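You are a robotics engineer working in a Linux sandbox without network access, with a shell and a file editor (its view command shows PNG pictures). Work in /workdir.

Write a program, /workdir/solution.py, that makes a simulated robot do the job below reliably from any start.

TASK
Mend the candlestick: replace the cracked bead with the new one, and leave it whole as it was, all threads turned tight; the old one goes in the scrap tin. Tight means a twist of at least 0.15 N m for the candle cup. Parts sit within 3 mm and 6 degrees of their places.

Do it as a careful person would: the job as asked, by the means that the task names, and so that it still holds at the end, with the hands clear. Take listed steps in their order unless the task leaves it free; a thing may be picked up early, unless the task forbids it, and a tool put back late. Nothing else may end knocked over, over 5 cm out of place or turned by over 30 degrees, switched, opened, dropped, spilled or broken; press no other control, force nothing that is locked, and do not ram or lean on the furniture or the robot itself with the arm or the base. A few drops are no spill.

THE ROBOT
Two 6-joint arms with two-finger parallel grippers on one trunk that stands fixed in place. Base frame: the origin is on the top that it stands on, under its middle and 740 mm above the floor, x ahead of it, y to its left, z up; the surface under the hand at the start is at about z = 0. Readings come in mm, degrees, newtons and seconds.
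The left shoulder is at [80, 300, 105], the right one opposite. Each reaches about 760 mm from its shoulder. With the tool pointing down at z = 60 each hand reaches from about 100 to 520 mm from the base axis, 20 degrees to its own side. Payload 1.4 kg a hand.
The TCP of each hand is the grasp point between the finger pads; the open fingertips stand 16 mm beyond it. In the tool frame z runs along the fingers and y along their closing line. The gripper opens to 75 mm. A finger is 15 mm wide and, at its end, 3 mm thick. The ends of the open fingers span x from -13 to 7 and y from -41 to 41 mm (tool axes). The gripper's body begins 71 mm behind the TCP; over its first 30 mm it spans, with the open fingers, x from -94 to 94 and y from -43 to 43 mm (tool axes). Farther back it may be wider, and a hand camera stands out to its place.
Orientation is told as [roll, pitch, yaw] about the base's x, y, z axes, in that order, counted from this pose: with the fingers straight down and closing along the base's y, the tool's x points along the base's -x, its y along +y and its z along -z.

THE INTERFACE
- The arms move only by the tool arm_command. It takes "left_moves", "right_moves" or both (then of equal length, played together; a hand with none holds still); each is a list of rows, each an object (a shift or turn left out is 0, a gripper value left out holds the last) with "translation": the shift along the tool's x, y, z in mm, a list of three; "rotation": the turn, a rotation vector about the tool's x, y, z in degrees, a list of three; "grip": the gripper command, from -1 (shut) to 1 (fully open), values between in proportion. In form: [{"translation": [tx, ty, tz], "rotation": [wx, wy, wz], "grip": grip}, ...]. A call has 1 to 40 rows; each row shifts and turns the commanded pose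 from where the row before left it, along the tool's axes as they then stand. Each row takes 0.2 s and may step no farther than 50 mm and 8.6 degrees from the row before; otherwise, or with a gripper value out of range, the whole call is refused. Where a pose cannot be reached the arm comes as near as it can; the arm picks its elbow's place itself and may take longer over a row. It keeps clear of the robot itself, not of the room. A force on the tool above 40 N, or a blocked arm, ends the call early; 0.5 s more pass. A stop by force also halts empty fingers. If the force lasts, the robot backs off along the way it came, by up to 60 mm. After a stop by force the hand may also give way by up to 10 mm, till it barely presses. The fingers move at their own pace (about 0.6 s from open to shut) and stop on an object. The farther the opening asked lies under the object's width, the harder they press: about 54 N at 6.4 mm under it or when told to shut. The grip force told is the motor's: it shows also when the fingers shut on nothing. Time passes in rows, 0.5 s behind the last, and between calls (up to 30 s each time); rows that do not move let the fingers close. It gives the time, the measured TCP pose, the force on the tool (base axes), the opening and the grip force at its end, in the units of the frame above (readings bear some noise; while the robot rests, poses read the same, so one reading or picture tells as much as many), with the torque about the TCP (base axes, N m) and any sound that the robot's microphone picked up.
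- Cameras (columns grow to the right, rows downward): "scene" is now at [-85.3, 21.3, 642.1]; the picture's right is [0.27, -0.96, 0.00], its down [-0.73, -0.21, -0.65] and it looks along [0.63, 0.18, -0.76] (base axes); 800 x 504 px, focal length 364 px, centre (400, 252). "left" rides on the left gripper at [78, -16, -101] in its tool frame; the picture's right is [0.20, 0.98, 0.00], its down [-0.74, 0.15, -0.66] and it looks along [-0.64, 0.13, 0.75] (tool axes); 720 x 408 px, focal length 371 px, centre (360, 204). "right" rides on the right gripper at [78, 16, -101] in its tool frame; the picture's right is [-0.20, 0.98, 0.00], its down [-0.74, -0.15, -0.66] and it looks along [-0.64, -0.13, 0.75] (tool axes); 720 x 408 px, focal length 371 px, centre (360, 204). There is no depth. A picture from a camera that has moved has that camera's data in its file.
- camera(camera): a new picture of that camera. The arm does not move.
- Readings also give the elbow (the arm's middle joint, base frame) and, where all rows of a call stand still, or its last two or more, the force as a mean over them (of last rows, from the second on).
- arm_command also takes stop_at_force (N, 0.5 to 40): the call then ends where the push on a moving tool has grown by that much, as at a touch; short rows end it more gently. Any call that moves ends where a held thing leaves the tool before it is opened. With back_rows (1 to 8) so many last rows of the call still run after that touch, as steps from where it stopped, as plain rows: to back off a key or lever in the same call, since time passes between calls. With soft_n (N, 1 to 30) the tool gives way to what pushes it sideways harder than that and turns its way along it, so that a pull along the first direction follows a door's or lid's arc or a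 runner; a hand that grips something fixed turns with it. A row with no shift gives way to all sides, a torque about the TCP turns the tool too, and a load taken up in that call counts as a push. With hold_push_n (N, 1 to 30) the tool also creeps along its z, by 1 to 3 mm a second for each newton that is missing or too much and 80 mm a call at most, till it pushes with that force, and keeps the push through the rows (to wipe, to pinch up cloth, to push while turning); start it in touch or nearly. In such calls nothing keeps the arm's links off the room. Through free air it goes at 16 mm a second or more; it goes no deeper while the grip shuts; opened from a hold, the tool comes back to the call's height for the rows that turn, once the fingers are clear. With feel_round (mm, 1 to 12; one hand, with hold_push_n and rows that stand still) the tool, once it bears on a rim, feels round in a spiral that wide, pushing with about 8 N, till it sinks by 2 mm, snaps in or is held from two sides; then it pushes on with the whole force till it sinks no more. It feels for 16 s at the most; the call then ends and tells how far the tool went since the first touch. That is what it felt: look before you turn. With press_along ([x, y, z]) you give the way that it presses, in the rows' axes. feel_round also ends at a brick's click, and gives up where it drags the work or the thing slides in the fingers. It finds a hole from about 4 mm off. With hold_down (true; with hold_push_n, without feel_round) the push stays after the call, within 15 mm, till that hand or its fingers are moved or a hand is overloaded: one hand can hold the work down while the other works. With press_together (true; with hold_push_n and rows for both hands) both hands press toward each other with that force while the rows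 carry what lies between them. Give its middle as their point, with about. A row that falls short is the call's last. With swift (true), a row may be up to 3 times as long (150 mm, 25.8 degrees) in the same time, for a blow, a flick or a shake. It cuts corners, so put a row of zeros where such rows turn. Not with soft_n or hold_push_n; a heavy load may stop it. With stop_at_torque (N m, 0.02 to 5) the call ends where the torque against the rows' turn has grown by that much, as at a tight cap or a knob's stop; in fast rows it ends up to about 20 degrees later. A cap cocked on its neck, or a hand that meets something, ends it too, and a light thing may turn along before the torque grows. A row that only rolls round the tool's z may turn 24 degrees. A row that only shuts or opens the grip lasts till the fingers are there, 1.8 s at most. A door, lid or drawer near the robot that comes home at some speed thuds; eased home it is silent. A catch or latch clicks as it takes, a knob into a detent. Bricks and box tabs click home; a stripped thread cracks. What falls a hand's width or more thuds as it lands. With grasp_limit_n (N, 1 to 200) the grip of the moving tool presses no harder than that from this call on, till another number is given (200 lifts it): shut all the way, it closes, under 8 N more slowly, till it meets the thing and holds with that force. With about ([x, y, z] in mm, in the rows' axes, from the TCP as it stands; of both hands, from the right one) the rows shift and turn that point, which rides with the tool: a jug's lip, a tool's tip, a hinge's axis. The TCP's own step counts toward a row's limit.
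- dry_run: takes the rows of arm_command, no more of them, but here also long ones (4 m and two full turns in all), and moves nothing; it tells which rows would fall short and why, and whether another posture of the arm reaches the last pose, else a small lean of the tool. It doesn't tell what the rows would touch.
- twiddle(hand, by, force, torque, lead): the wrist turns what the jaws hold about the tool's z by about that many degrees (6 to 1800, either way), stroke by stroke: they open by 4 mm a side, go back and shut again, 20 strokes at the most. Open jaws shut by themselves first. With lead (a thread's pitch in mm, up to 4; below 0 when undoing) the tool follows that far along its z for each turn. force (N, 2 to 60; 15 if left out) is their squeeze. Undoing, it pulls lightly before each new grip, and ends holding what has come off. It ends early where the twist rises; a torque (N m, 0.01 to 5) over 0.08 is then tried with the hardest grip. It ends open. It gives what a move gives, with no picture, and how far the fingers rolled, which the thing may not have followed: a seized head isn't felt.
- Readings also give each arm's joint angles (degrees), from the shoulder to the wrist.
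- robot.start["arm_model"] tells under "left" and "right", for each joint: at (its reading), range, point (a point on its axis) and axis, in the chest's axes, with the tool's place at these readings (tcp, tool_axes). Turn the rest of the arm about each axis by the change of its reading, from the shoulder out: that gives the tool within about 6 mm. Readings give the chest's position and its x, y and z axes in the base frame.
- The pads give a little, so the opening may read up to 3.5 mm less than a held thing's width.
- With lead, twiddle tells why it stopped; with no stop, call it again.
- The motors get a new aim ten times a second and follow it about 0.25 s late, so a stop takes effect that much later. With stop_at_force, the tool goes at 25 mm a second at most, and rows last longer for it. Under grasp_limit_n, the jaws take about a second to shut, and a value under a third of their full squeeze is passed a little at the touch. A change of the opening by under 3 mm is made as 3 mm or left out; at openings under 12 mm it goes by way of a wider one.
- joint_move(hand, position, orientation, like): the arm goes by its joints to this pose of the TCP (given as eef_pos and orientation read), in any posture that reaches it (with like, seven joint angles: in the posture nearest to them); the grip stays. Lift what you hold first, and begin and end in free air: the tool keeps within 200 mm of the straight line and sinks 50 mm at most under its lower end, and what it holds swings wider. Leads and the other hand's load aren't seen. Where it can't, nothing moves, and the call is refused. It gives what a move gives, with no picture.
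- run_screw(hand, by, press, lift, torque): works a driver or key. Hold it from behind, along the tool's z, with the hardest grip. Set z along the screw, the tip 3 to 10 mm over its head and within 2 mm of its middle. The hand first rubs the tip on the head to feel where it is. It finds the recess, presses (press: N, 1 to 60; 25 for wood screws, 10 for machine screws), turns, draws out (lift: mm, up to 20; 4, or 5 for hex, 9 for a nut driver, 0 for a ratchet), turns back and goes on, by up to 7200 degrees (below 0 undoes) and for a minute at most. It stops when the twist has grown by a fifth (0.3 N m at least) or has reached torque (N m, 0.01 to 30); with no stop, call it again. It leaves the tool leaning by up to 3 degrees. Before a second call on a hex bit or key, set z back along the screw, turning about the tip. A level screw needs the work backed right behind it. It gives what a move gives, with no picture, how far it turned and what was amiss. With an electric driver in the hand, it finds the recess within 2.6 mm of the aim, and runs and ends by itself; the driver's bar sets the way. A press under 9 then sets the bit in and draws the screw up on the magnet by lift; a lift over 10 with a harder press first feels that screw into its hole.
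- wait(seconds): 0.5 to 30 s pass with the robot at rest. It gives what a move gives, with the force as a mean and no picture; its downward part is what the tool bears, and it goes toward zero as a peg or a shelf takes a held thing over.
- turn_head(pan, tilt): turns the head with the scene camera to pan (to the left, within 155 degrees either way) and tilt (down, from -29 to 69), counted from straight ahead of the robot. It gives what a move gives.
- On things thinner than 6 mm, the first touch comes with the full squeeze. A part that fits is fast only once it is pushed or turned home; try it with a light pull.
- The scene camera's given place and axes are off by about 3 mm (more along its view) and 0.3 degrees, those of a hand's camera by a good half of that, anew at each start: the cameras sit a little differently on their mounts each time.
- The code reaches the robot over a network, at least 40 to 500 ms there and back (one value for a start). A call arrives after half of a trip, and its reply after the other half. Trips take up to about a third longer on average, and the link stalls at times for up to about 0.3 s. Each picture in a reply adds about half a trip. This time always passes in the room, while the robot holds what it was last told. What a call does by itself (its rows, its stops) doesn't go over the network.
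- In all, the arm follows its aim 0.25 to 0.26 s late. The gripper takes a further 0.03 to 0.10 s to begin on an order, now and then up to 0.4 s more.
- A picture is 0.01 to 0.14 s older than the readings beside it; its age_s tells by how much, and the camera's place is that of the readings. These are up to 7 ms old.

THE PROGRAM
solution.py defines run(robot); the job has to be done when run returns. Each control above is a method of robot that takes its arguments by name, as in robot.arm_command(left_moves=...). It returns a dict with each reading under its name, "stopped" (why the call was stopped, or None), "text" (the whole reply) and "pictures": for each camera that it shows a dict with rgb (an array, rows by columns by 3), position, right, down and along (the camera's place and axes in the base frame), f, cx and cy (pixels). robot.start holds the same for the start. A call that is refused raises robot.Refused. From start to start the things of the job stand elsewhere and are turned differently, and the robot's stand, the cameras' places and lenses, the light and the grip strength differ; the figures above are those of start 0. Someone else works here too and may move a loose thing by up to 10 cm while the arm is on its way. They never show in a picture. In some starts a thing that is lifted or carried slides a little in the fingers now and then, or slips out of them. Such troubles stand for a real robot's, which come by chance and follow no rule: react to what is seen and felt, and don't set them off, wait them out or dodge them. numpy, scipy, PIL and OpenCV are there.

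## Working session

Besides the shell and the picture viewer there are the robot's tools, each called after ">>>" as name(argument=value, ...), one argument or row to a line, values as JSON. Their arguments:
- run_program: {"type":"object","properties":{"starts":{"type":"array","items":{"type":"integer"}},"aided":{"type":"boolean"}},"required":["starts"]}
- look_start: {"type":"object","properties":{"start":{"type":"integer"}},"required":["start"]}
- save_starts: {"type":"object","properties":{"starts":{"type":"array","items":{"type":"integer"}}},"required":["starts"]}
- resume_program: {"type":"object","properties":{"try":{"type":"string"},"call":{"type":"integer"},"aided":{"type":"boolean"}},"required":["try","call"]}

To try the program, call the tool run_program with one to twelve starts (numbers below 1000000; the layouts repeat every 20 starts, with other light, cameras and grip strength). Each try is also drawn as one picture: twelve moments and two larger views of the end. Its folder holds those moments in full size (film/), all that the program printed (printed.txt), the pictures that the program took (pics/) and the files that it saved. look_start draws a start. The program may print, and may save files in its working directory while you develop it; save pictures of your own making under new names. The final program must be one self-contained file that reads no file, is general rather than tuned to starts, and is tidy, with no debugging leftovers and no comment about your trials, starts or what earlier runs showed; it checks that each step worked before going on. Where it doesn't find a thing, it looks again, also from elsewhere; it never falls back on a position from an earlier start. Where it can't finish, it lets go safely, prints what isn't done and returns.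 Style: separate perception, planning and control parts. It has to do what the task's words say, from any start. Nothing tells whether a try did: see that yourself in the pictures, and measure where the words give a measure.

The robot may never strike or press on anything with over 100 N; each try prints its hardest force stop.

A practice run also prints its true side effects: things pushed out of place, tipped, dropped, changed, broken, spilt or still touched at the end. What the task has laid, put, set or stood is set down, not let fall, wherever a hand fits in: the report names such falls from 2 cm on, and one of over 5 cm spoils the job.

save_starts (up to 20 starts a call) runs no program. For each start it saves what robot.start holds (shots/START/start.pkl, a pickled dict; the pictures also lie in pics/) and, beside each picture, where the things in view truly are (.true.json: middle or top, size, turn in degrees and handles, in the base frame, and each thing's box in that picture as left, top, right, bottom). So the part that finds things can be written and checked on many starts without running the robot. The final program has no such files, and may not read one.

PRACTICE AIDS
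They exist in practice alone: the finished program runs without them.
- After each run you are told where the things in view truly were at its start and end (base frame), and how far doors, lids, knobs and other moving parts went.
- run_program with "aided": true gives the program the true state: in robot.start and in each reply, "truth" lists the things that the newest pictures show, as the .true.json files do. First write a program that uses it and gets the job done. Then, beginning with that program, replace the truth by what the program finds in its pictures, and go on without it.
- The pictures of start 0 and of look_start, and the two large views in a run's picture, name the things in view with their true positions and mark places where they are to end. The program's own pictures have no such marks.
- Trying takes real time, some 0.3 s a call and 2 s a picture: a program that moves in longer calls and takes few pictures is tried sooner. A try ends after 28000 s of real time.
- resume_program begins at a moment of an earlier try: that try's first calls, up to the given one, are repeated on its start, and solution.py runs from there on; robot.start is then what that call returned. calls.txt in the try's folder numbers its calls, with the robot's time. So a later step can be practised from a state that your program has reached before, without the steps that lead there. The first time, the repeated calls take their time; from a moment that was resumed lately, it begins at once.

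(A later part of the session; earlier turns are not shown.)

```bash
cd /workdir/dev; cat src/00*.py src/10_geometry.py src/15_parts.py src/30_outlines.py
```

```text
import copy
import itertools
from dataclasses import dataclass

import cv2
import numpy as np
from scipy import ndimage, sparse
from scipy.sparse.csgraph import dijkstra
from scipy.spatial.distance import cdist
from scipy.spatial.transform import Rotation

# ======================================================================================
# Geometry: poses are 4 x 4 matrices, lengths are in mm and angles in degrees.
# ======================================================================================

UP = np.array([0.0, 0.0, 1.0])
FINGERS_DOWN = np.diag([-1.0, 1.0, -1.0])


def rot(axis, angle):
    """Rotation matrix about the x (0), y (1) or z (2) axis."""
    c, s = np.cos(np.radians(angle)), np.sin(np.radians(angle))
    i, j = (axis + 1) % 3, (axis + 2) % 3
    matrix = np.eye(3)
    matrix[i, i], matrix[i, j], matrix[j, i], matrix[j, j] = c, -s, s, c
    return matrix


def from_rotvec(vector):
    return Rotation.from_rotvec(vector, degrees=True).as_matrix()


def to_rotvec(matrix):
    return Rotation.from_matrix(matrix).as_rotvec(degrees=True)


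def make_pose(position, axes=None):
    pose = np.eye(4)
    pose[:3, 3] = position
    if axes is not None:
        pose[:3, :3] = axes
    return pose


def inverse(pose):
    return make_pose(-pose[:3, :3].T @ pose[:3, 3], pose[:3, :3].T)


def apply(pose, points):
    return np.asarray(points, float) @ pose[:3, :3].T + pose[:3, 3]


def shifted(pose, shift):
    return make_pose(pose[:3, 3] + shift, pose[:3, :3])


def unit(vector):
    return vector / np.linalg.norm(vector, axis=-1, keepdims=True)


def heading_of(vector):
    return np.degrees(np.arctan2(vector[1], vector[0]))


def ahead(heading):
    """Level unit vector with this heading."""
    return rot(2, heading)[:, 0]


def at_height(point, z):
    return np.array([point[0], point[1], z], float)


def apart(first, second):
    """Level distance between two points."""
    return np.hypot(first[0] - second[0], first[1] - second[1])


def crossing(points, directions):
    """The point nearest to all the lines that run through these points in these directions."""
    across = np.eye(3) - unit(directions)[:, :, None] * unit(directions)[:, None]
    return np.linalg.solve(across.sum(axis=0), np.einsum("nij,nj->i", across, points))


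def leaning(heading, lean):
    """Tool axes with level jaws, the fingers leaning from straight down toward the heading."""
    return rot(2, heading) @ rot(1, -lean) @ FINGERS_DOWN


def blend(first, last, step, turn):
    """Poses on the straight way from first (left out) to last, step mm and turn degrees apart."""
    shift = last[:3, 3] - first[:3, 3]
    vector = to_rotvec(last[:3, :3] @ first[:3, :3].T)
    count = int(np.ceil(max(np.linalg.norm(shift) / step, np.linalg.norm(vector) / turn, 1e-6)))
    return [make_pose(first[:3, 3] + shift * t, from_rotvec(vector * t) @ first[:3, :3])
            for t in np.arange(1, count + 1) / count]


def read_tool_pose(reply, side):
    turn = Rotation.from_euler("xyz", reply[side + "_orientation"], degrees=True).as_matrix()
    return make_pose(reply[side + "_eef_pos"], turn @ FINGERS_DOWN)


def read_camera_pose(picture):
    axes = np.array([picture["right"], picture["down"], picture["along"]]).T
    return make_pose(picture["position"], Rotation.from_matrix(axes).as_matrix())


class Kinematics:
    """One arm's chain, with the errors that lie between its motor readings and the true hand."""

    SHOULDER_OFFSET, UPPER_ARM, FOREARM, FOREARM_BEND, WRIST = 20.0, 264.06, 252.24, 13.75, 73.9
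    TCP_FROM_WRIST = np.array([44.0, 0.0, 166.3])
    LINK_WEIGHTS = np.array([14.4, 9.6, 4.6, 11.3])            # N: upper arm, forearm, wrist, hand
    SAG = np.array([0.0, 0.045, 0.05, 0.15, 0.65, 0.0])        # degrees for each N m on a joint

    def __init__(self, side, start):
        model = start["arm_model"][side]
        self.sign = 1.0 if side == "left" else -1.0
        self.base = at_height(model["point"][0], start["chest position"][2])
        self.limits = np.delete(np.array(model["range"], float), 2, axis=0)
        self.told_mount = inverse(read_tool_pose(start, side)) @ read_camera_pose(start["pictures"][side])
        self.mount = self.told_mount.copy()
        self.zero_errors = np.zeros(6)
        self.base_error = np.zeros(3)

    def chain(self, q):
        """The ideal tool pose at these joint angles, with each joint's axis and a point on it."""
        s = self.sign
        plane = rot(2, -s * q[0])
        shoulder = self.base + plane[:, 0] * self.SHOULDER_OFFSET
        elbow = shoulder + (plane @ rot(1, q[1]))[:, 2] * self.UPPER_ARM
        hinge = elbow + (plane @ rot(1, q[1] + q[2] - self.FOREARM_BEND))[:, 2] * self.FOREARM
        link = plane @ rot(1, q[1] + q[2] + q[3])
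        wrist = hinge + link[:, 2] * self.WRIST
        tool = link @ rot(0, -s * (q[4] - 90)) @ rot(2, -s * q[5])
        axes = np.array([-s * UP, plane[:, 1], plane[:, 1], plane[:, 1], -s * link[:, 0], -s * tool[:, 2]])
        points = np.array([self.base, shoulder, elbow, hinge, wrist, wrist])
        return make_pose(wrist + tool @ self.TCP_FROM_WRIST, tool), axes, points

    def solve(self, pose):
        """The ideal joint angles for a tool pose; the arm is stretched where it is too far."""
        x, y, z = pose[:3, 3] - pose[:3, :3] @ self.TCP_FROM_WRIST - self.base
        bearing = heading_of((x, y))
        tool = rot(2, -bearing) @ pose[:3, :3]
        swing = np.degrees(np.arcsin(np.clip(tool[1, 2], -1, 1)))
        pitch = (np.degrees(np.arctan2(tool[0, 2], tool[2, 2])) + 60) % 360 - 60
        out = np.hypot(x, y) - self.SHOULDER_OFFSET - self.WRIST * np.sin(np.radians(pitch))
        up = z - self.WRIST * np.cos(np.radians(pitch))
        a, b = self.UPPER_ARM, self.FOREARM
        bend = np.arccos(np.clip((out ** 2 + up ** 2 - a ** 2 - b ** 2) / (2 * a * b), -1, 1))
        shoulder = np.degrees(np.arctan2(out, up) - np.arctan2(b * np.sin(bend), a + b * np.cos(bend)))
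        elbow = np.degrees(bend) + self.FOREARM_BEND
        roll = heading_of(((rot(1, pitch) @ rot(0, -swing)).T @ tool)[:, 0])
        s = self.sign
        return np.array([-s * bearing, shoulder, elbow, pitch - shoulder - elbow, 90 + s * swing, -s * roll])

    def weight_torques(self, q):
        pose, axes, points = self.chain(q)
        centres = np.vstack([(points[1:4] + points[2:5]) / 2, points[4] + 60 * pose[:3, 2]])
        torques = np.zeros(6)
        for joint in range(1, 5):
            lever = self.LINK_WEIGHTS[joint - 1:] @ (centres[joint - 1:] - points[joint]) / 1000
            torques[joint] = axes[joint, 1] * lever[0] - axes[joint, 0] * lever[1]
        return torques

    def link_angles(self, motors):
        return motors + self.zero_errors + self.SAG * self.weight_torques(motors)

    def true_pose(self, motors):
        return shifted(self.chain(self.link_angles(motors))[0], self.base_error)

    def motors_for(self, true_pose):
        q = self.solve(shifted(true_pose, -self.base_error)) - self.zero_errors
        return q - self.SAG * self.weight_torques(q)

    def motors_at(self, picture):
        return self.solve(read_camera_pose(picture) @ inverse(self.told_mount))

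    def slack(self, true_pose):
        """Degrees that the tightest joint has left at this pose; below 0 it is out of reach."""
        q = self.solve(shifted(true_pose, -self.base_error))
        stretch, fold = q[2] - self.FOREARM_BEND - 15, 155 - q[2]
        q -= self.zero_errors
        return min((q - self.limits[:, 0]).min(), (self.limits[:, 1] - q).min(), stretch, fold)


# ======================================================================================
# The candlestick: each piece is a turned shape, given as (radius, height) from below.
# ======================================================================================


@dataclass(frozen=True, eq=False)
class Part:
    name: str
    flank: np.ndarray
    grip_height: float
    lean: float = 45.0            # of the fingers; a low part needs more, for the hand to clear the rod
    bore: float = 3.7             # radius of the opening in its top

    @property
    def height(self):
        return self.flank[-1, 1]

    @property
    def radius(self):
        return self.flank[:, 0].max()

    @property
    def profile(self):
        return np.vstack([self.flank, (self.bore, self.height)])

    def middle(self, pose):
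        return apply(pose, self.height / 2 * UP)


def bead_flank(radius, height, flat):
    angles = np.linspace(-1, 1, 9) * np.arccos(flat / radius)
    return np.c_[radius * np.cos(angles), height / 2 * (1 + np.sin(angles) / np.sin(angles[-1]))]


FOOT = np.array([(47, 0), (47, 4.5), (44, 7.5), (35, 13), (24, 18), (14, 22.5), (12, 25), (12, 33),
                 (13.5, 33.5), (13.5, 36)])
ROD_RADIUS, ROD_TOP = 3.0, 170.0
COLLAR_FLANK = np.array([(14, 0), (14, 12)])

OLD_BEAD = Part("cracked bead", bead_flank(18, 28, 11.3), 16, lean=51)
NEW_BEAD = Part("new bead", OLD_BEAD.flank, 16, lean=51)
LOWER_COLLAR = Part("lower collar", COLLAR_FLANK, 12)
BALUSTER = Part("baluster", np.array([(11.5, 0), (11.5, 3), (8, 6), (9.2, 12), (13, 22), (14.9, 29), (14.5, 34),
                                      (12.5, 38), (10, 40)]), 32)
UPPER_COLLAR = Part("upper collar", COLLAR_FLANK, 12)
RED_BEAD = Part("red bead", bead_flank(13.6, 20, 7.0), 13.5)
DRIP_PAN = Part("drip pan", np.array([(11, 0), (12, 3), (27, 7.5), (27, 13.5)]), 13)
CUP = Part("candle cup", np.array([(11, 0), (11.5, 3), (14.8, 7.5), (14.8, 32), (17, 35), (17, 37.5)]), 34,
           bore=11.5)
ABOVE_BEAD = [LOWER_COLLAR, BALUSTER, UPPER_COLLAR, RED_BEAD, DRIP_PAN]
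AS_FOUND, MENDED = [OLD_BEAD, *ABOVE_BEAD, CUP], [NEW_BEAD, *ABOVE_BEAD, CUP]
THREAD_TURNS, THREAD_PITCH = 4, 1.0


def stack_height(parts):
    """Height above the table of the top of these parts, threaded on the foot in this order."""
    return FOOT[-1, 1] + sum(part.height for part in parts)


def stack_profile(parts):
    pieces = [FOOT] + [part.flank + (0, stack_height(parts[:n])) for n, part in enumerate(parts)]
    top = stack_height(parts)
    rod = [(ROD_RADIUS, top), (ROD_RADIUS, ROD_TOP - 1.5), (ROD_RADIUS - 1.5, ROD_TOP), (0, ROD_TOP)]
    return np.vstack(pieces + [[(CUP.bore, top)] if CUP in parts else rod])
# ======================================================================================
# Perception, part 2: fitting the outline of a turned shape to the edges in pictures.
# ======================================================================================


def outline(profile, eye, spacing=1.5):
    """The edges that an eye sees of a turned shape: points and directions, in the shape's frame."""
    profile = profile[np.r_[True, np.linalg.norm(np.diff(profile, axis=0), axis=1) > 1e-6]]
    steps = np.diff(profile, axis=0)
    normals = unit(steps)[:, ::-1] * (1, -1)
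    distance, bearing = np.hypot(eye[0], eye[1]), np.arctan2(eye[1], eye[0])
    # A band between two corners faces the eye where  across * cos(angle from the eye) > rise.
    across = normals[:, 0] * distance
    rise = normals[:, 0] * profile[:-1, 0] + normals[:, 1] * (profile[:-1, 1] - eye[2])
    rows = []                                     # radius, height, angle, and the edge's direction
    for n, (radius, height) in enumerate(profile):
        angles = np.linspace(-np.pi, np.pi, int(2 * np.pi * radius / spacing), endpoint=False)
        bands = slice(max(n - 1, 0), n + 1)
        facing = across[bands, None] * np.cos(angles) > rise[bands, None]
        sharp = len(facing) == 1 or normals[n - 1] @ normals[n] < 0.72
        rows += [(radius, height, angle, 0, 1, 0) for angle in angles[facing.any(0) & (sharp | ~facing.all(0))]]
    for n in np.flatnonzero(np.abs(rise) < across):
        count = max(1, round(np.linalg.norm(steps[n]) / spacing))
        rows += [(*(profile[n] + steps[n] * (k + 0.5) / count), side * np.arccos(rise[n] / across[n]),
                  steps[n, 0], 0, steps[n, 1]) for k in range(count) for side in (-1, 1)]
    radius, height, angle, outward, around, upward = np.array(rows).T
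    c, s = np.cos(angle + bearing), np.sin(angle + bearing)
    points = np.c_[radius * c, radius * s, height]
    directions = unit(np.c_[outward * c - around * s, outward * s + around * c, upward])
    way = points[:, None] + unit(eye - points)[:, None] * np.geomspace(1.5, 120, 36)[:, None]
    reach = np.interp(way[..., 2], profile[:, 1] + 1e-6 * np.arange(len(profile)), profile[:, 0], 0, 0)
    seen = np.all(np.hypot(way[..., 0], way[..., 1]) > reach - 0.4, axis=1)
    return points[seen], directions[seen]


class Edges:
    """The colour edges of one view, at several sharpnesses."""

    def __init__(self, view, hidden=None):
        self.view = view
        self.hidden = np.zeros(view.rgb.shape[:2], bool) if hidden is None else hidden
        self.tensors = {}

    def _tensor(self, blur):
        """For each pixel xx, xy and yy of the colour's slope, scaled to about 1 on the crest of an edge."""
        if blur not in self.tensors:
            colour = cv2.GaussianBlur(self.view.rgb.astype(np.float32), (0, 0), blur)
            grey = colour.mean(axis=2, keepdims=True)
            x, y = (cv2.Sobel(colour - 0.6 * grey, cv2.CV_32F, n, 1 - n, ksize=1) * np.hypot(blur, 1.0)
                    / (grey + 0.25 * grey.mean()) for n in (1, 0))
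            tensor = np.dstack([(x * x).sum(2), (x * y).sum(2), (y * y).sum(2)])
            strength = tensor[..., 0] + tensor[..., 2]
            strength = (strength + cv2.dilate(strength, np.ones((2 * round(blur) + 1,) * 2))) / 2
            tensor /= (strength + 0.05 * np.sqrt(strength) + 0.03 ** 2)[..., None]
            tensor[self.hidden] = 0
            self.tensors[blur] = tensor
        return self.tensors[blur]

    def sees(self, points):
        pixels = np.float32(self.view.project(points))[None]
        return cv2.remap(np.uint8(~self.hidden), pixels, None, cv2.INTER_NEAREST)[0] > 0

    def support(self, points, directions, motions, blur):
        """For each rigid motion of the edge points, how well each lies on an edge that runs its way."""
        along = unit(np.einsum("nij,nj->ni", pixel_slopes(self.view, points), directions)).astype(np.float32)
        to_camera = (inverse(self.view.pose) @ motions)[:, :3].astype(np.float32)
        local = to_camera[..., :3] @ points.T.astype(np.float32) + to_camera[..., 3:]
        flat = self.view.focal * local[:, :2] / np.maximum(local[:, 2:], 1)
        columns, rows = (np.float32(flat[:, n] + self.view.centre[n]) for n in (0, 1))
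        xx, xy, yy = np.moveaxis(cv2.remap(self._tensor(blur), columns, rows, cv2.INTER_LINEAR), 2, 0)
        lengthwise = xx * along[:, 0] ** 2 + 2 * xy * along[:, 0] * along[:, 1] + yy * along[:, 1] ** 2
        return xx + yy - 2 * lengthwise


def outline_support(profile, pose, edges, motions, blur_mm):
    """Mean support of what the views see of a shape's outline, for each motion along its own axes."""
    total, count = np.zeros(len(motions)), 0
    for view_edges in edges:
        eye = apply(inverse(pose), view_edges.view.origin)
        points, directions = outline(profile, eye, max(1.2, blur_mm))
        pixels = blur_mm * view_edges.view.focal / np.linalg.norm(eye)
        blur = 0.8 * 1.6 ** np.clip(round(np.log(pixels / 0.8) / np.log(1.6)), 0, 4)
        total += view_edges.support(apply(pose, points), directions @ pose[:3, :3].T,
                                    pose @ motions @ inverse(pose), blur).sum(axis=1)
        count += len(points) * max(view_edges.sees(apply(pose, points)).mean(), 0.3)
    return total / count


def fit_outline(profile, pose, edges, reach, tilt=0.0, finest=0.2):
    """The pose of a shape that fits the views best, and how well (0 to 1).

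    It is sought within reach (mm along the pose's x, y, z) and tilt (degrees about its y).
    """
    spans = np.array([*reach, tilt / 4], float)
    step, best = np.clip(spans.max() / 6, 0.5, 3.0), np.zeros(4)
    ranges = [np.arange(-(span // step), span // step + 1) * step for span in spans]
    middle = np.array([0, 0, profile[-1, 1] / 2])
    while True:
        offsets = np.array(list(itertools.product(*ranges)))
        motions = np.tile(np.eye(4), (len(offsets), 1, 1))
        motions[:, :3, :3] = from_rotvec(offsets[:, 3:] * [0, 4, 0])
        motions[:, :3, 3] = offsets[:, :3] + middle - motions[:, :3, :3] @ middle
        scores = outline_support(profile, pose, edges, motions, 0.7 * step)
        pose, best = pose @ motions[scores.argmax()], best + offsets[scores.argmax()]
        if step <= finest:
            return pose, scores.max()
        step /= 2
        ranges = [[k * step for k in range(-3, 4) if abs(at + k * step) <= span] for at, span in zip(best, spans)]


def sight(profile, pose, edges, reach, tilt=0.0):
    """Like fit_outline in one view: reach is across it, along it and up, and tilt is as it shows."""
    away = -apply(inverse(pose), edges.view.origin)
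    spin = make_pose(np.zeros(3), rot(2, heading_of(away) - 90))
    fitted, score = fit_outline(profile, pose @ spin, [edges], reach, tilt)
    return fitted @ inverse(spin), scorecat: 'src/00*.py': No such file or directory
```

```bash
cd /workdir/dev; cat src/20_calibration.py src/40_things.py
```

```text
# ======================================================================================
# Perception, part 1: pictures, and the calibration of the arms on the printed leaflet.
# ======================================================================================

LEAFLET_ABOUT = np.array([555.0, 60.0, 130.0])    # only where the search for it begins


class View:
    """A picture together with the pose of the camera that took it."""

    def __init__(self, picture, pose=None):
        self.rgb = np.ascontiguousarray(picture["rgb"], np.uint8)
        self.pose = read_camera_pose(picture) if pose is None else pose
        self.focal = picture["f"]
        self.centre = np.array([picture["cx"], picture["cy"]]) - 0.5
        self.size = np.array(self.rgb.shape[1::-1])

    @property
    def origin(self):
        return self.pose[:3, 3]

    def project(self, points):
        local = apply(inverse(self.pose), points)
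        return self.centre + self.focal * local[..., :2] / np.maximum(local[..., 2:], 1.0)

    def rays(self, pixels):
        flat = (np.asarray(pixels, float) - self.centre) / self.focal
        return np.concatenate([flat, np.ones_like(flat[..., :1])], axis=-1) @ self.pose[:3, :3].T

    def on_level(self, pixels, z):
        rays = self.rays(pixels)
        return self.origin + rays * (z - self.origin[2]) / np.minimum(rays[..., 2:], -1e-3)

    def shows(self, pixels, margin=2):
        return np.all((pixels >= margin) & (pixels < self.size - margin), axis=-1)

    def homography(self, plane):
        """From the x, y of a plane, given as a pose whose axes may be scaled, to pixels."""
        lens = np.array([[self.focal, 0, self.centre[0]], [0, self.focal, self.centre[1]], [0, 0, 1]])
        return lens @ (inverse(self.pose) @ plane)[:3][:, [0, 1, 3]]


def map_points(homography, points):
    mapped = np.c_[points, np.ones(len(points))] @ homography.T
    return mapped[:, :2] / mapped[:, 2:]


class Calibration:
    """Bundle adjustment of both arms' errors on the print of the leaflet, which is flat.

    The leaflet's pose has x to its right, y down its face and z into it.
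    """

    SCALE = 1.4                                   # px for each mm of a straightened picture
    PATCH, SEARCH = 12, 6
    PLAY = np.array([0.06, 0.03, 0.03, 0.04, 0.1, 0.05])
    ARM_PRIOR = np.array([3, 1, 1, 5, 5, 5] + [15, 15, 8] + [0.5] * 3 + [0.2] * 3, float)
    SCENE_PRIOR = np.array([3, 3, 3, 0.3, 0.3, 0.3])
    OPEN_FINGERTIPS = np.array([[5.5, -39, 14.7], [5.5, 39, 14.7]])

    def __init__(self, arms, scene_picture):
        self.arms = arms
        self.scene = View(scene_picture)
        self.told_scene = self.scene.pose.copy()
        self.shots = []
        self.play = np.zeros((0, 6))
        self.mounts = {side: arm.told_mount for side, arm in arms.items()}
        self.errors = {side: np.zeros(15) for side in arms}
        self.scene_error = np.zeros(6)
        face = rot(1, 30) @ np.array([[0, 0, 1], [-1, 0, 0], [0, -1, 0.0]])
        self.leaflet = make_pose(LEAFLET_ABOUT, face)
        self.marks = np.zeros((0, 2))

    def add(self, side, motors, picture):
        self.shots.append((side, motors, View(picture)))
        self.play = np.vstack([self.play, np.zeros(6)])
        self._pose_views()

    def views(self):
        return [view for _, _, view in self.shots] + [self.scene]

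    def locate_cameras(self):
        """Places each hand's camera by the fingertips, which stand still in all its pictures."""
        for side, arm in self.arms.items():
            views = [view for shot_side, _, view in self.shots if shot_side == side]
            red = cv2.GaussianBlur(np.median([view.rgb[..., 0] for view in views], axis=0), (0, 0), 0.7)
            view = copy.copy(views[0])
            view.pose = arm.told_mount
            tips = [dark_tip(red, pixel) for pixel in view.project(self.OPEN_FINGERTIPS)]
            place = crossing(self.OPEN_FINGERTIPS, view.rays(tips))
            if np.linalg.norm(place - view.origin) < 8:
                self.mounts[side] = make_pose(place, view.pose[:3, :3])
        self._pose_views()

    def locate_leaflet(self):
        """A first fit, on features that the hands' pictures share with the scene picture."""
        half_size = np.array([520, 260])
        sift = cv2.SIFT_create(contrastThreshold=0.02)
        features = []
        for view in self.views():
            grey, usable, to_view = self._straighten(view, half_size, 1.0)
            keys, codes = sift.detectAndCompute(grey, usable)
            features.append((np.float32([key.pt for key in keys]), codes, to_view))
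        places, codes, to_scene = features.pop()
        sightings = []
        for index, (own_places, own_codes, to_view) in enumerate(features):
            if len(own_places) < 10 or len(places) < 10:
                continue
            pairs = np.array([(best.queryIdx, best.trainIdx) for best, second
                              in cv2.BFMatcher().knnMatch(codes, own_codes, 2)
                              if best.distance < 0.8 * second.distance])
            if len(pairs) < 12:
                continue
            _, agree = cv2.findHomography(places[pairs[:, 0]], own_places[pairs[:, 1]], cv2.RANSAC, 3.0)
            if agree is not None and agree.sum() >= 12:
                pairs = pairs[agree[:, 0] > 0]
                pixels = map_points(to_view, own_places[pairs[:, 1]])
                sightings += [(index, mark, *pixel) for mark, pixel in zip(pairs[:, 0], pixels)]
        if len({sighting[0] for sighting in sightings}) < 3:
            return False
        sightings = np.array(sightings)
        used, sightings[:, 1] = np.unique(sightings[:, 1].astype(int), return_inverse=True)
        in_scene = np.c_[np.full(len(used), len(self.shots)), np.arange(len(used)),
                         map_points(to_scene, places[used])]
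        self.marks = places[used].astype(float) - half_size
        self._adjust(np.vstack([sightings, in_scene]), noise=0.7, rounds=14)
        middle = np.percentile(self.marks, [3, 97], axis=0).mean(axis=0)
        self.leaflet = self.leaflet @ make_pose([*middle, 0])
        self.marks -= middle
        return True

    def refine(self):
        """A fine fit on patches of print; gives how many pictures of each hand agree with it."""
        half_size = np.array([230, 170])
        flats = [self._straighten(view, half_size, self.SCALE) for view in self.views()]
        details = [self._detail(grey) for grey, _, _ in flats]
        weights = np.array([usable for _, usable, _ in flats], np.float32)
        template = (np.array(details) * weights).sum(axis=0) / np.maximum(weights.sum(axis=0), 1)
        edge = self.PATCH + self.SEARCH
        inner = np.zeros(template.shape, np.uint8)
        inner[edge:-edge, edge:-edge] = weights.sum(axis=0)[edge:-edge, edge:-edge] >= 3
        corners = cv2.goodFeaturesToTrack(template, 180, 0.02, 14, mask=inner, blockSize=7)
        if corners is None:
            return {side: 0 for side in self.arms}
        corners = corners[:, 0].round().astype(int)
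        sightings = []
        for index, ((_, usable, to_view), detail) in enumerate(zip(flats, details)):
            for mark, corner in enumerate(corners):
                place = self._match_patch(template, detail, usable, corner)
                if place is not None:
                    sightings.append((index, mark, *map_points(to_view, place[None])[0]))
        sightings = np.array(sightings)
        self.marks = corners / self.SCALE - half_size
        misses = self._adjust(sightings, noise=0.2, rounds=6)
        counts = np.bincount(sightings[misses < 0.5, 0].astype(int), minlength=len(flats))
        return {side: sum(count >= 25 for count, shot in zip(counts, self.shots) if shot[0] == side)
                for side in self.arms}

    def scene_view(self, picture):
        """A scene picture, with the camera's place corrected as it was for the calibration."""
        return View(picture, read_camera_pose(picture) @ inverse(self.told_scene) @ self.scene.pose)

    def lower_world(self, height):
        """Shifts all that was calibrated, so that a level at this height comes to z = 0."""
        for errors in self.errors.values():
            errors[8] -= height
        self.scene_error[:3] -= height * self.told_scene[2, :3]
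        self.leaflet = shifted(self.leaflet, -height * UP)
        self._pose_views()

    def _straighten(self, view, half_size, scale):
        """The picture as seen square on the leaflet, where it is usable, and the way back."""
        plane = self.leaflet @ make_pose([*-half_size, 0], np.eye(3) / scale)
        to_view, size = view.homography(plane), tuple(int(n) for n in 2 * half_size * scale)
        grey = cv2.warpPerspective(cv2.cvtColor(view.rgb, cv2.COLOR_RGB2GRAY), to_view, size,
                                   flags=cv2.WARP_INVERSE_MAP | cv2.INTER_CUBIC)
        block = np.ones((int(11 * scale),) * 2, np.uint8)
        dark = cv2.GaussianBlur(grey, (0, 0), 2) < 0.35 * np.percentile(view.rgb, 90)
        hidden = cv2.dilate(cv2.morphologyEx(dark.astype(np.uint8), cv2.MORPH_OPEN, block), block)
        return grey, 1 - hidden, to_view

    @staticmethod
    def _detail(grey):
        grey = grey.astype(np.float32) + 5
        return cv2.GaussianBlur(grey, (0, 0), 0.8) / cv2.GaussianBlur(grey, (0, 0), 6)

    def _match_patch(self, template, detail, usable, corner):
        (x, y), r, w = corner, self.PATCH, self.PATCH + self.SEARCH
        window = np.s_[y - w:y + w + 1, x - w:x + w + 1]
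        if not usable[window].all():
            return None
        score = cv2.matchTemplate(detail[window], template[y - r:y + r + 1, x - r:x + r + 1],
                                  cv2.TM_CCOEFF_NORMED)
        row, column = np.unravel_index(score.argmax(), score.shape)
        if score[row, column] < 0.7 or not 0 < min(row, column) <= max(row, column) < 2 * self.SEARCH:
            return None
        fine = [peak_shift(*score[row, column - 1:column + 2]), peak_shift(*score[row - 1:row + 2, column])]
        return corner + np.array([column, row]) - self.SEARCH + fine

    def _pose_views(self):
        """Sets each camera by the present estimate.

        Gives for each view the unknowns that it hangs on, and the shift and turn they give it.
        """
        first = {side: 15 * n for n, side in enumerate(self.arms)}
        for side, arm in self.arms.items():
            errors = self.errors[side]
            arm.zero_errors, arm.base_error = errors[:6], errors[6:9]
            arm.mount = self.mounts[side] @ make_pose(errors[9:12], from_rotvec(errors[12:]))
        links = []
        for index, (side, motors, view) in enumerate(self.shots):
            arm = self.arms[side]
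            tool, axes, points = arm.chain(arm.link_angles(motors) + self.play[index])
            view.pose = shifted(tool, arm.base_error) @ arm.mount
            turns = np.radians(axes)
            joints = np.c_[np.cross(turns, view.origin - arm.base_error - points), turns].T
            effect = np.hstack([joints, np.eye(6, 3), own_motion(view.pose), joints])
            links.append((np.r_[first[side] + np.arange(15), 36 + 6 * index + np.arange(6)], effect))
        self.scene.pose = self.told_scene @ make_pose(self.scene_error[:3], from_rotvec(self.scene_error[3:]))
        return links + [(30 + np.arange(6), own_motion(self.scene.pose))]

    def _adjust(self, sightings, noise, rounds):
        """Gauss-Newton on rows of (view, mark, column, row); gives each row's miss in pixels."""
        priors = np.r_[self.ARM_PRIOR, self.ARM_PRIOR, self.SCENE_PRIOR, np.tile(self.PLAY, len(self.shots))]
        plane_at, marks_at = len(priors), len(priors) + 3
        stiffness = np.r_[priors ** -2.0, 1e-4, 1e-2, 1e-2, np.full(self.marks.size, 1e-4)]
        misses = np.zeros(len(sightings))
        for count in range(rounds):
            state = np.r_[np.concatenate(list(self.errors.values())), self.scene_error, self.play.ravel()]
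            normal, slope = np.diag(stiffness), np.zeros(len(stiffness))
            slope[:plane_at] = state * stiffness[:plane_at]
            trust = noise * max(2.0, 4.0 ** (rounds / 2 - count))
            for index, (view, (columns, effect)) in enumerate(zip(self.views(), self._pose_views())):
                rows = np.flatnonzero(sightings[:, 0] == index)
                marks = sightings[rows, 1].astype(int)
                flat = self.marks[marks]
                points = apply(self.leaflet, np.c_[flat, np.zeros(len(flat))])
                miss = view.project(points) - sightings[rows, 2:]
                misses[rows] = np.linalg.norm(miss, axis=1)
                by_point = pixel_slopes(view, points)
                by_camera = np.concatenate([-by_point, np.cross(by_point, (points - view.origin)[:, None])], 2)
                by_leaflet = by_point @ self.leaflet[:3, :3]
                lift = np.c_[np.ones(len(flat)), np.radians(flat[:, 1]), -np.radians(flat[:, 0])]
                values = np.concatenate([by_camera @ effect, by_leaflet[..., 2:] * lift[:, None],
                                         by_leaflet[..., :2]], axis=2)
                where = np.c_[np.tile(np.r_[columns, plane_at + np.arange(3)], (len(marks), 1)),
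                              marks_at + 2 * marks, marks_at + 2 * marks + 1]
                root = 1 / noise / np.sqrt(1 + (misses[rows] / trust) ** 2)
                jacobian = sparse.csr_matrix(
                    ((values * root[:, None, None]).ravel(), np.repeat(where, 2, axis=0).ravel(),
                     np.arange(2 * len(marks) + 1) * where.shape[1]), shape=(2 * len(marks), len(slope)))
                normal += (jacobian.T @ jacobian).toarray()
                slope += jacobian.T @ (miss * root[:, None]).ravel()
            step = -np.linalg.solve(normal, slope)
            state += step[:plane_at]
            self.errors = dict(zip(self.arms, state[:30].reshape(2, 15)))
            self.scene_error, self.play = state[30:36], state[36:].reshape(-1, 6)
            depth, *tilts = step[plane_at:marks_at]
            self.leaflet = self.leaflet @ make_pose([0, 0, depth], from_rotvec([*tilts, 0]))
            self.marks = self.marks + step[marks_at:].reshape(-1, 2)
        self._pose_views()
        return misses


def dark_tip(grey, near):
    """The topmost point of the dark wedge at this pixel."""
    x, y = near.round().astype(int) - 25
    window = cv2.resize(grey[y:y + 50, x:x + 50], None, fx=8, fy=8, interpolation=cv2.INTER_CUBIC)
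    labels, _ = ndimage.label(window <= np.percentile(window, [3, 70]).mean())
    rows, columns = np.nonzero(labels == np.bincount(labels[labels > 0]).argmax())
    return (np.array([columns[rows < rows.min() + 24].mean(), rows.min()]) + 0.5) / 8 - 0.5 + (x, y)


def own_motion(pose):
    """Shift (mm) and turn (radians) in the base's axes for unit steps along a pose's own axes."""
    motion = np.zeros((6, 6))
    motion[:3, :3], motion[3:, 3:] = pose[:3, :3], np.radians(pose[:3, :3])
    return motion


def pixel_slopes(view, points):
    """How each point's pixel moves as the point moves: one 2 x 3 matrix a point."""
    local = apply(inverse(view.pose), points)
    slopes = np.zeros((len(local), 2, 3))
    slopes[:, 0, 0] = slopes[:, 1, 1] = 1
    slopes[:, :, 2] = -local[:, :2] / local[:, 2:]
    return view.focal / local[:, 2, None, None] * slopes @ view.pose[:3, :3].T


def peak_shift(before, top, after):
    """Where the parabola through three evenly spaced values peaks, counted from the middle one."""
    return 0.5 * (before - after) / np.minimum(before - 2 * top + after, -1e-9)


# ======================================================================================
# Perception, part 3: finding things on the table.
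# ======================================================================================

LEAFLET_HALF_SIZE = np.array([235.0, 170.0])
WORK_AREA = [np.array([x, y, 0.0]) for x in range(110, 480, 90) for y in range(-160, 320, 90)]


def covered_by(view, spheres):
    """Mask of the pixels that these spheres (rows of x, y, z, radius) cover."""
    mask = np.zeros(view.rgb.shape[:2], np.uint8)
    depths = apply(inverse(view.pose), spheres[:, :3])[:, 2]
    for pixel, depth, radius in zip(view.project(spheres[:, :3]), depths, spheres[:, 3]):
        if depth > radius + 45:
            cv2.circle(mask, tuple(int(n) for n in pixel), int(1.2 * view.focal * radius / depth), 1, -1)
    return mask > 0


def search_outline(profile, edges, places, reach):
    """The best fit of an upright shape within reach (mm) of any of these places."""
    fits = [fit_outline(profile, make_pose(place), edges, (reach, reach, 0), finest=1.5) for place in places]
    return max(fits, key=lambda fit: fit[1])


def across(view, point):
    """The level direction that is square to the line of sight to this point."""
    return ahead(heading_of(point - view.origin) + 90)


def sits_on_rod(part, seat, edges):
    """Whether the views show this part at this place, rather than bare rod."""
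    length = min(part.height, ROD_TOP - seat[2])
    rod = np.array([(ROD_RADIUS, 0), (ROD_RADIUS, length)])
    scores = [fit_outline(shape, make_pose(seat), edges, (1, 1, 1), finest=0.5)[1] for shape in (part.profile, rod)]
    return scores[0] > scores[1]


def colour_mask(view, colour):
    red, green, blue = np.moveaxis(cv2.GaussianBlur(view.rgb, (0, 0), 1).astype(np.float32), 2, 0)
    mask = red > 2.2 * green + 8 if colour == "red" else green > 1.15 * np.maximum(red, blue) + 6
    return cv2.morphologyEx(mask.astype(np.uint8), cv2.MORPH_CLOSE, np.ones((5, 5), np.uint8))


def shows_tin(edges, place):
    """Whether the red of the tin reaches all round this place, as far as that can be seen."""
    rows, columns = np.nonzero(colour_mask(edges.view, "red"))
    pixels = np.c_[columns, rows]
    pixels = pixels[np.linalg.norm((edges.view.on_level(pixels, 15) - place)[:, :2], axis=1) < 95]
    ring = np.array([at_height(place + 32 * ahead(angle), z) for angle in range(0, 360, 15) for z in (4, 28)])
    seen = edges.view.project(ring[edges.sees(ring)])
    if len(pixels) < 1000 or len(seen) < 10:
        return False
    hull = cv2.convexHull(np.float32(pixels))
    return np.mean([cv2.pointPolygonTest(hull, pixel, False) > 0 for pixel in seen]) > 0.9


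def coloured_blobs(view, colour, height, leaflet):
    """Places and areas (square mm) of the red or green patches, taken to lie at this height."""
    blobs = []
    for contour in cv2.findContours(colour_mask(view, colour), cv2.RETR_EXTERNAL, cv2.CHAIN_APPROX_SIMPLE)[0]:
        pixels = cv2.convexHull(contour)[:, 0]
        moments = cv2.moments(np.float32(view.on_level(pixels, height)[:, :2]))
        if moments["m00"] > 100 and view.shows(pixels).all():
            place = np.array([moments["m10"], moments["m01"], 0]) / moments["m00"] + height * UP
            if np.linalg.norm(place) < 800 and not behind_leaflet(view.origin, place, leaflet):
                blobs.append((at_height(place, 0), moments["m00"]))
    return sorted(blobs, key=lambda blob: -blob[1])


def behind_leaflet(eye, point, leaflet):
    first, last = apply(inverse(leaflet), [eye, point])
    if not first[2] < 0 < last[2]:
        return False
    return np.all(np.abs(first + (last - first) * first[2] / (first[2] - last[2]))[:2] < LEAFLET_HALF_SIZE)


def find_tin(edges, leaflet):
    """The place of the tin, if the view shows all of it."""
    for place, area in coloured_blobs(edges.view, "red", 15, leaflet):
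        round_it = np.array([place + 70 * ahead(angle) for angle in range(0, 360, 20)])
        if 7500 < area < 16000 and edges.sees(round_it).all():
            return place
    return None


def find_green_beads(view, leaflet, height=20):
    return [place for place, area in coloured_blobs(view, "green", height, leaflet) if 850 < area < 4000]


class Tabletop:
    """Where the bare wood of the table has been seen."""

    CELL, CORNER, CELLS = 5.0, np.array([-100.0, -700.0]), (160, 280)

    def __init__(self):
        self.bare = np.zeros(self.CELLS, bool)
        self.points = np.dstack([*(np.indices(self.CELLS) * self.CELL + self.CORNER[:, None, None]),
                                 np.zeros(self.CELLS)])

    def add(self, view):
        pixels = np.float32(view.project(self.points))
        colour = np.log(cv2.remap(cv2.GaussianBlur(view.rgb, (0, 0), 1.5), pixels, None, cv2.INTER_LINEAR) + 4.0)
        warmth, greenness = colour[..., 0] - colour[..., 2], colour[..., 1] - colour[..., ::2].mean(axis=2)
        middle = view.shows(pixels) & (np.linalg.norm(self.points - (200, 0, 0), axis=2) < 200)
        usual = np.median(warmth[middle])
        self.bare |= (view.shows(pixels) & (np.abs(warmth - usual - 0.1) < 0.32)
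                      & (np.abs(greenness - np.median(greenness[middle])) < 0.1))

    def is_bare(self, place, radius):
        near = np.linalg.norm(self.points[..., :2] - place[:2], axis=2) < radius
        return self.bare[near].sum() > 0.96 * np.pi * (radius / self.CELL) ** 2
```

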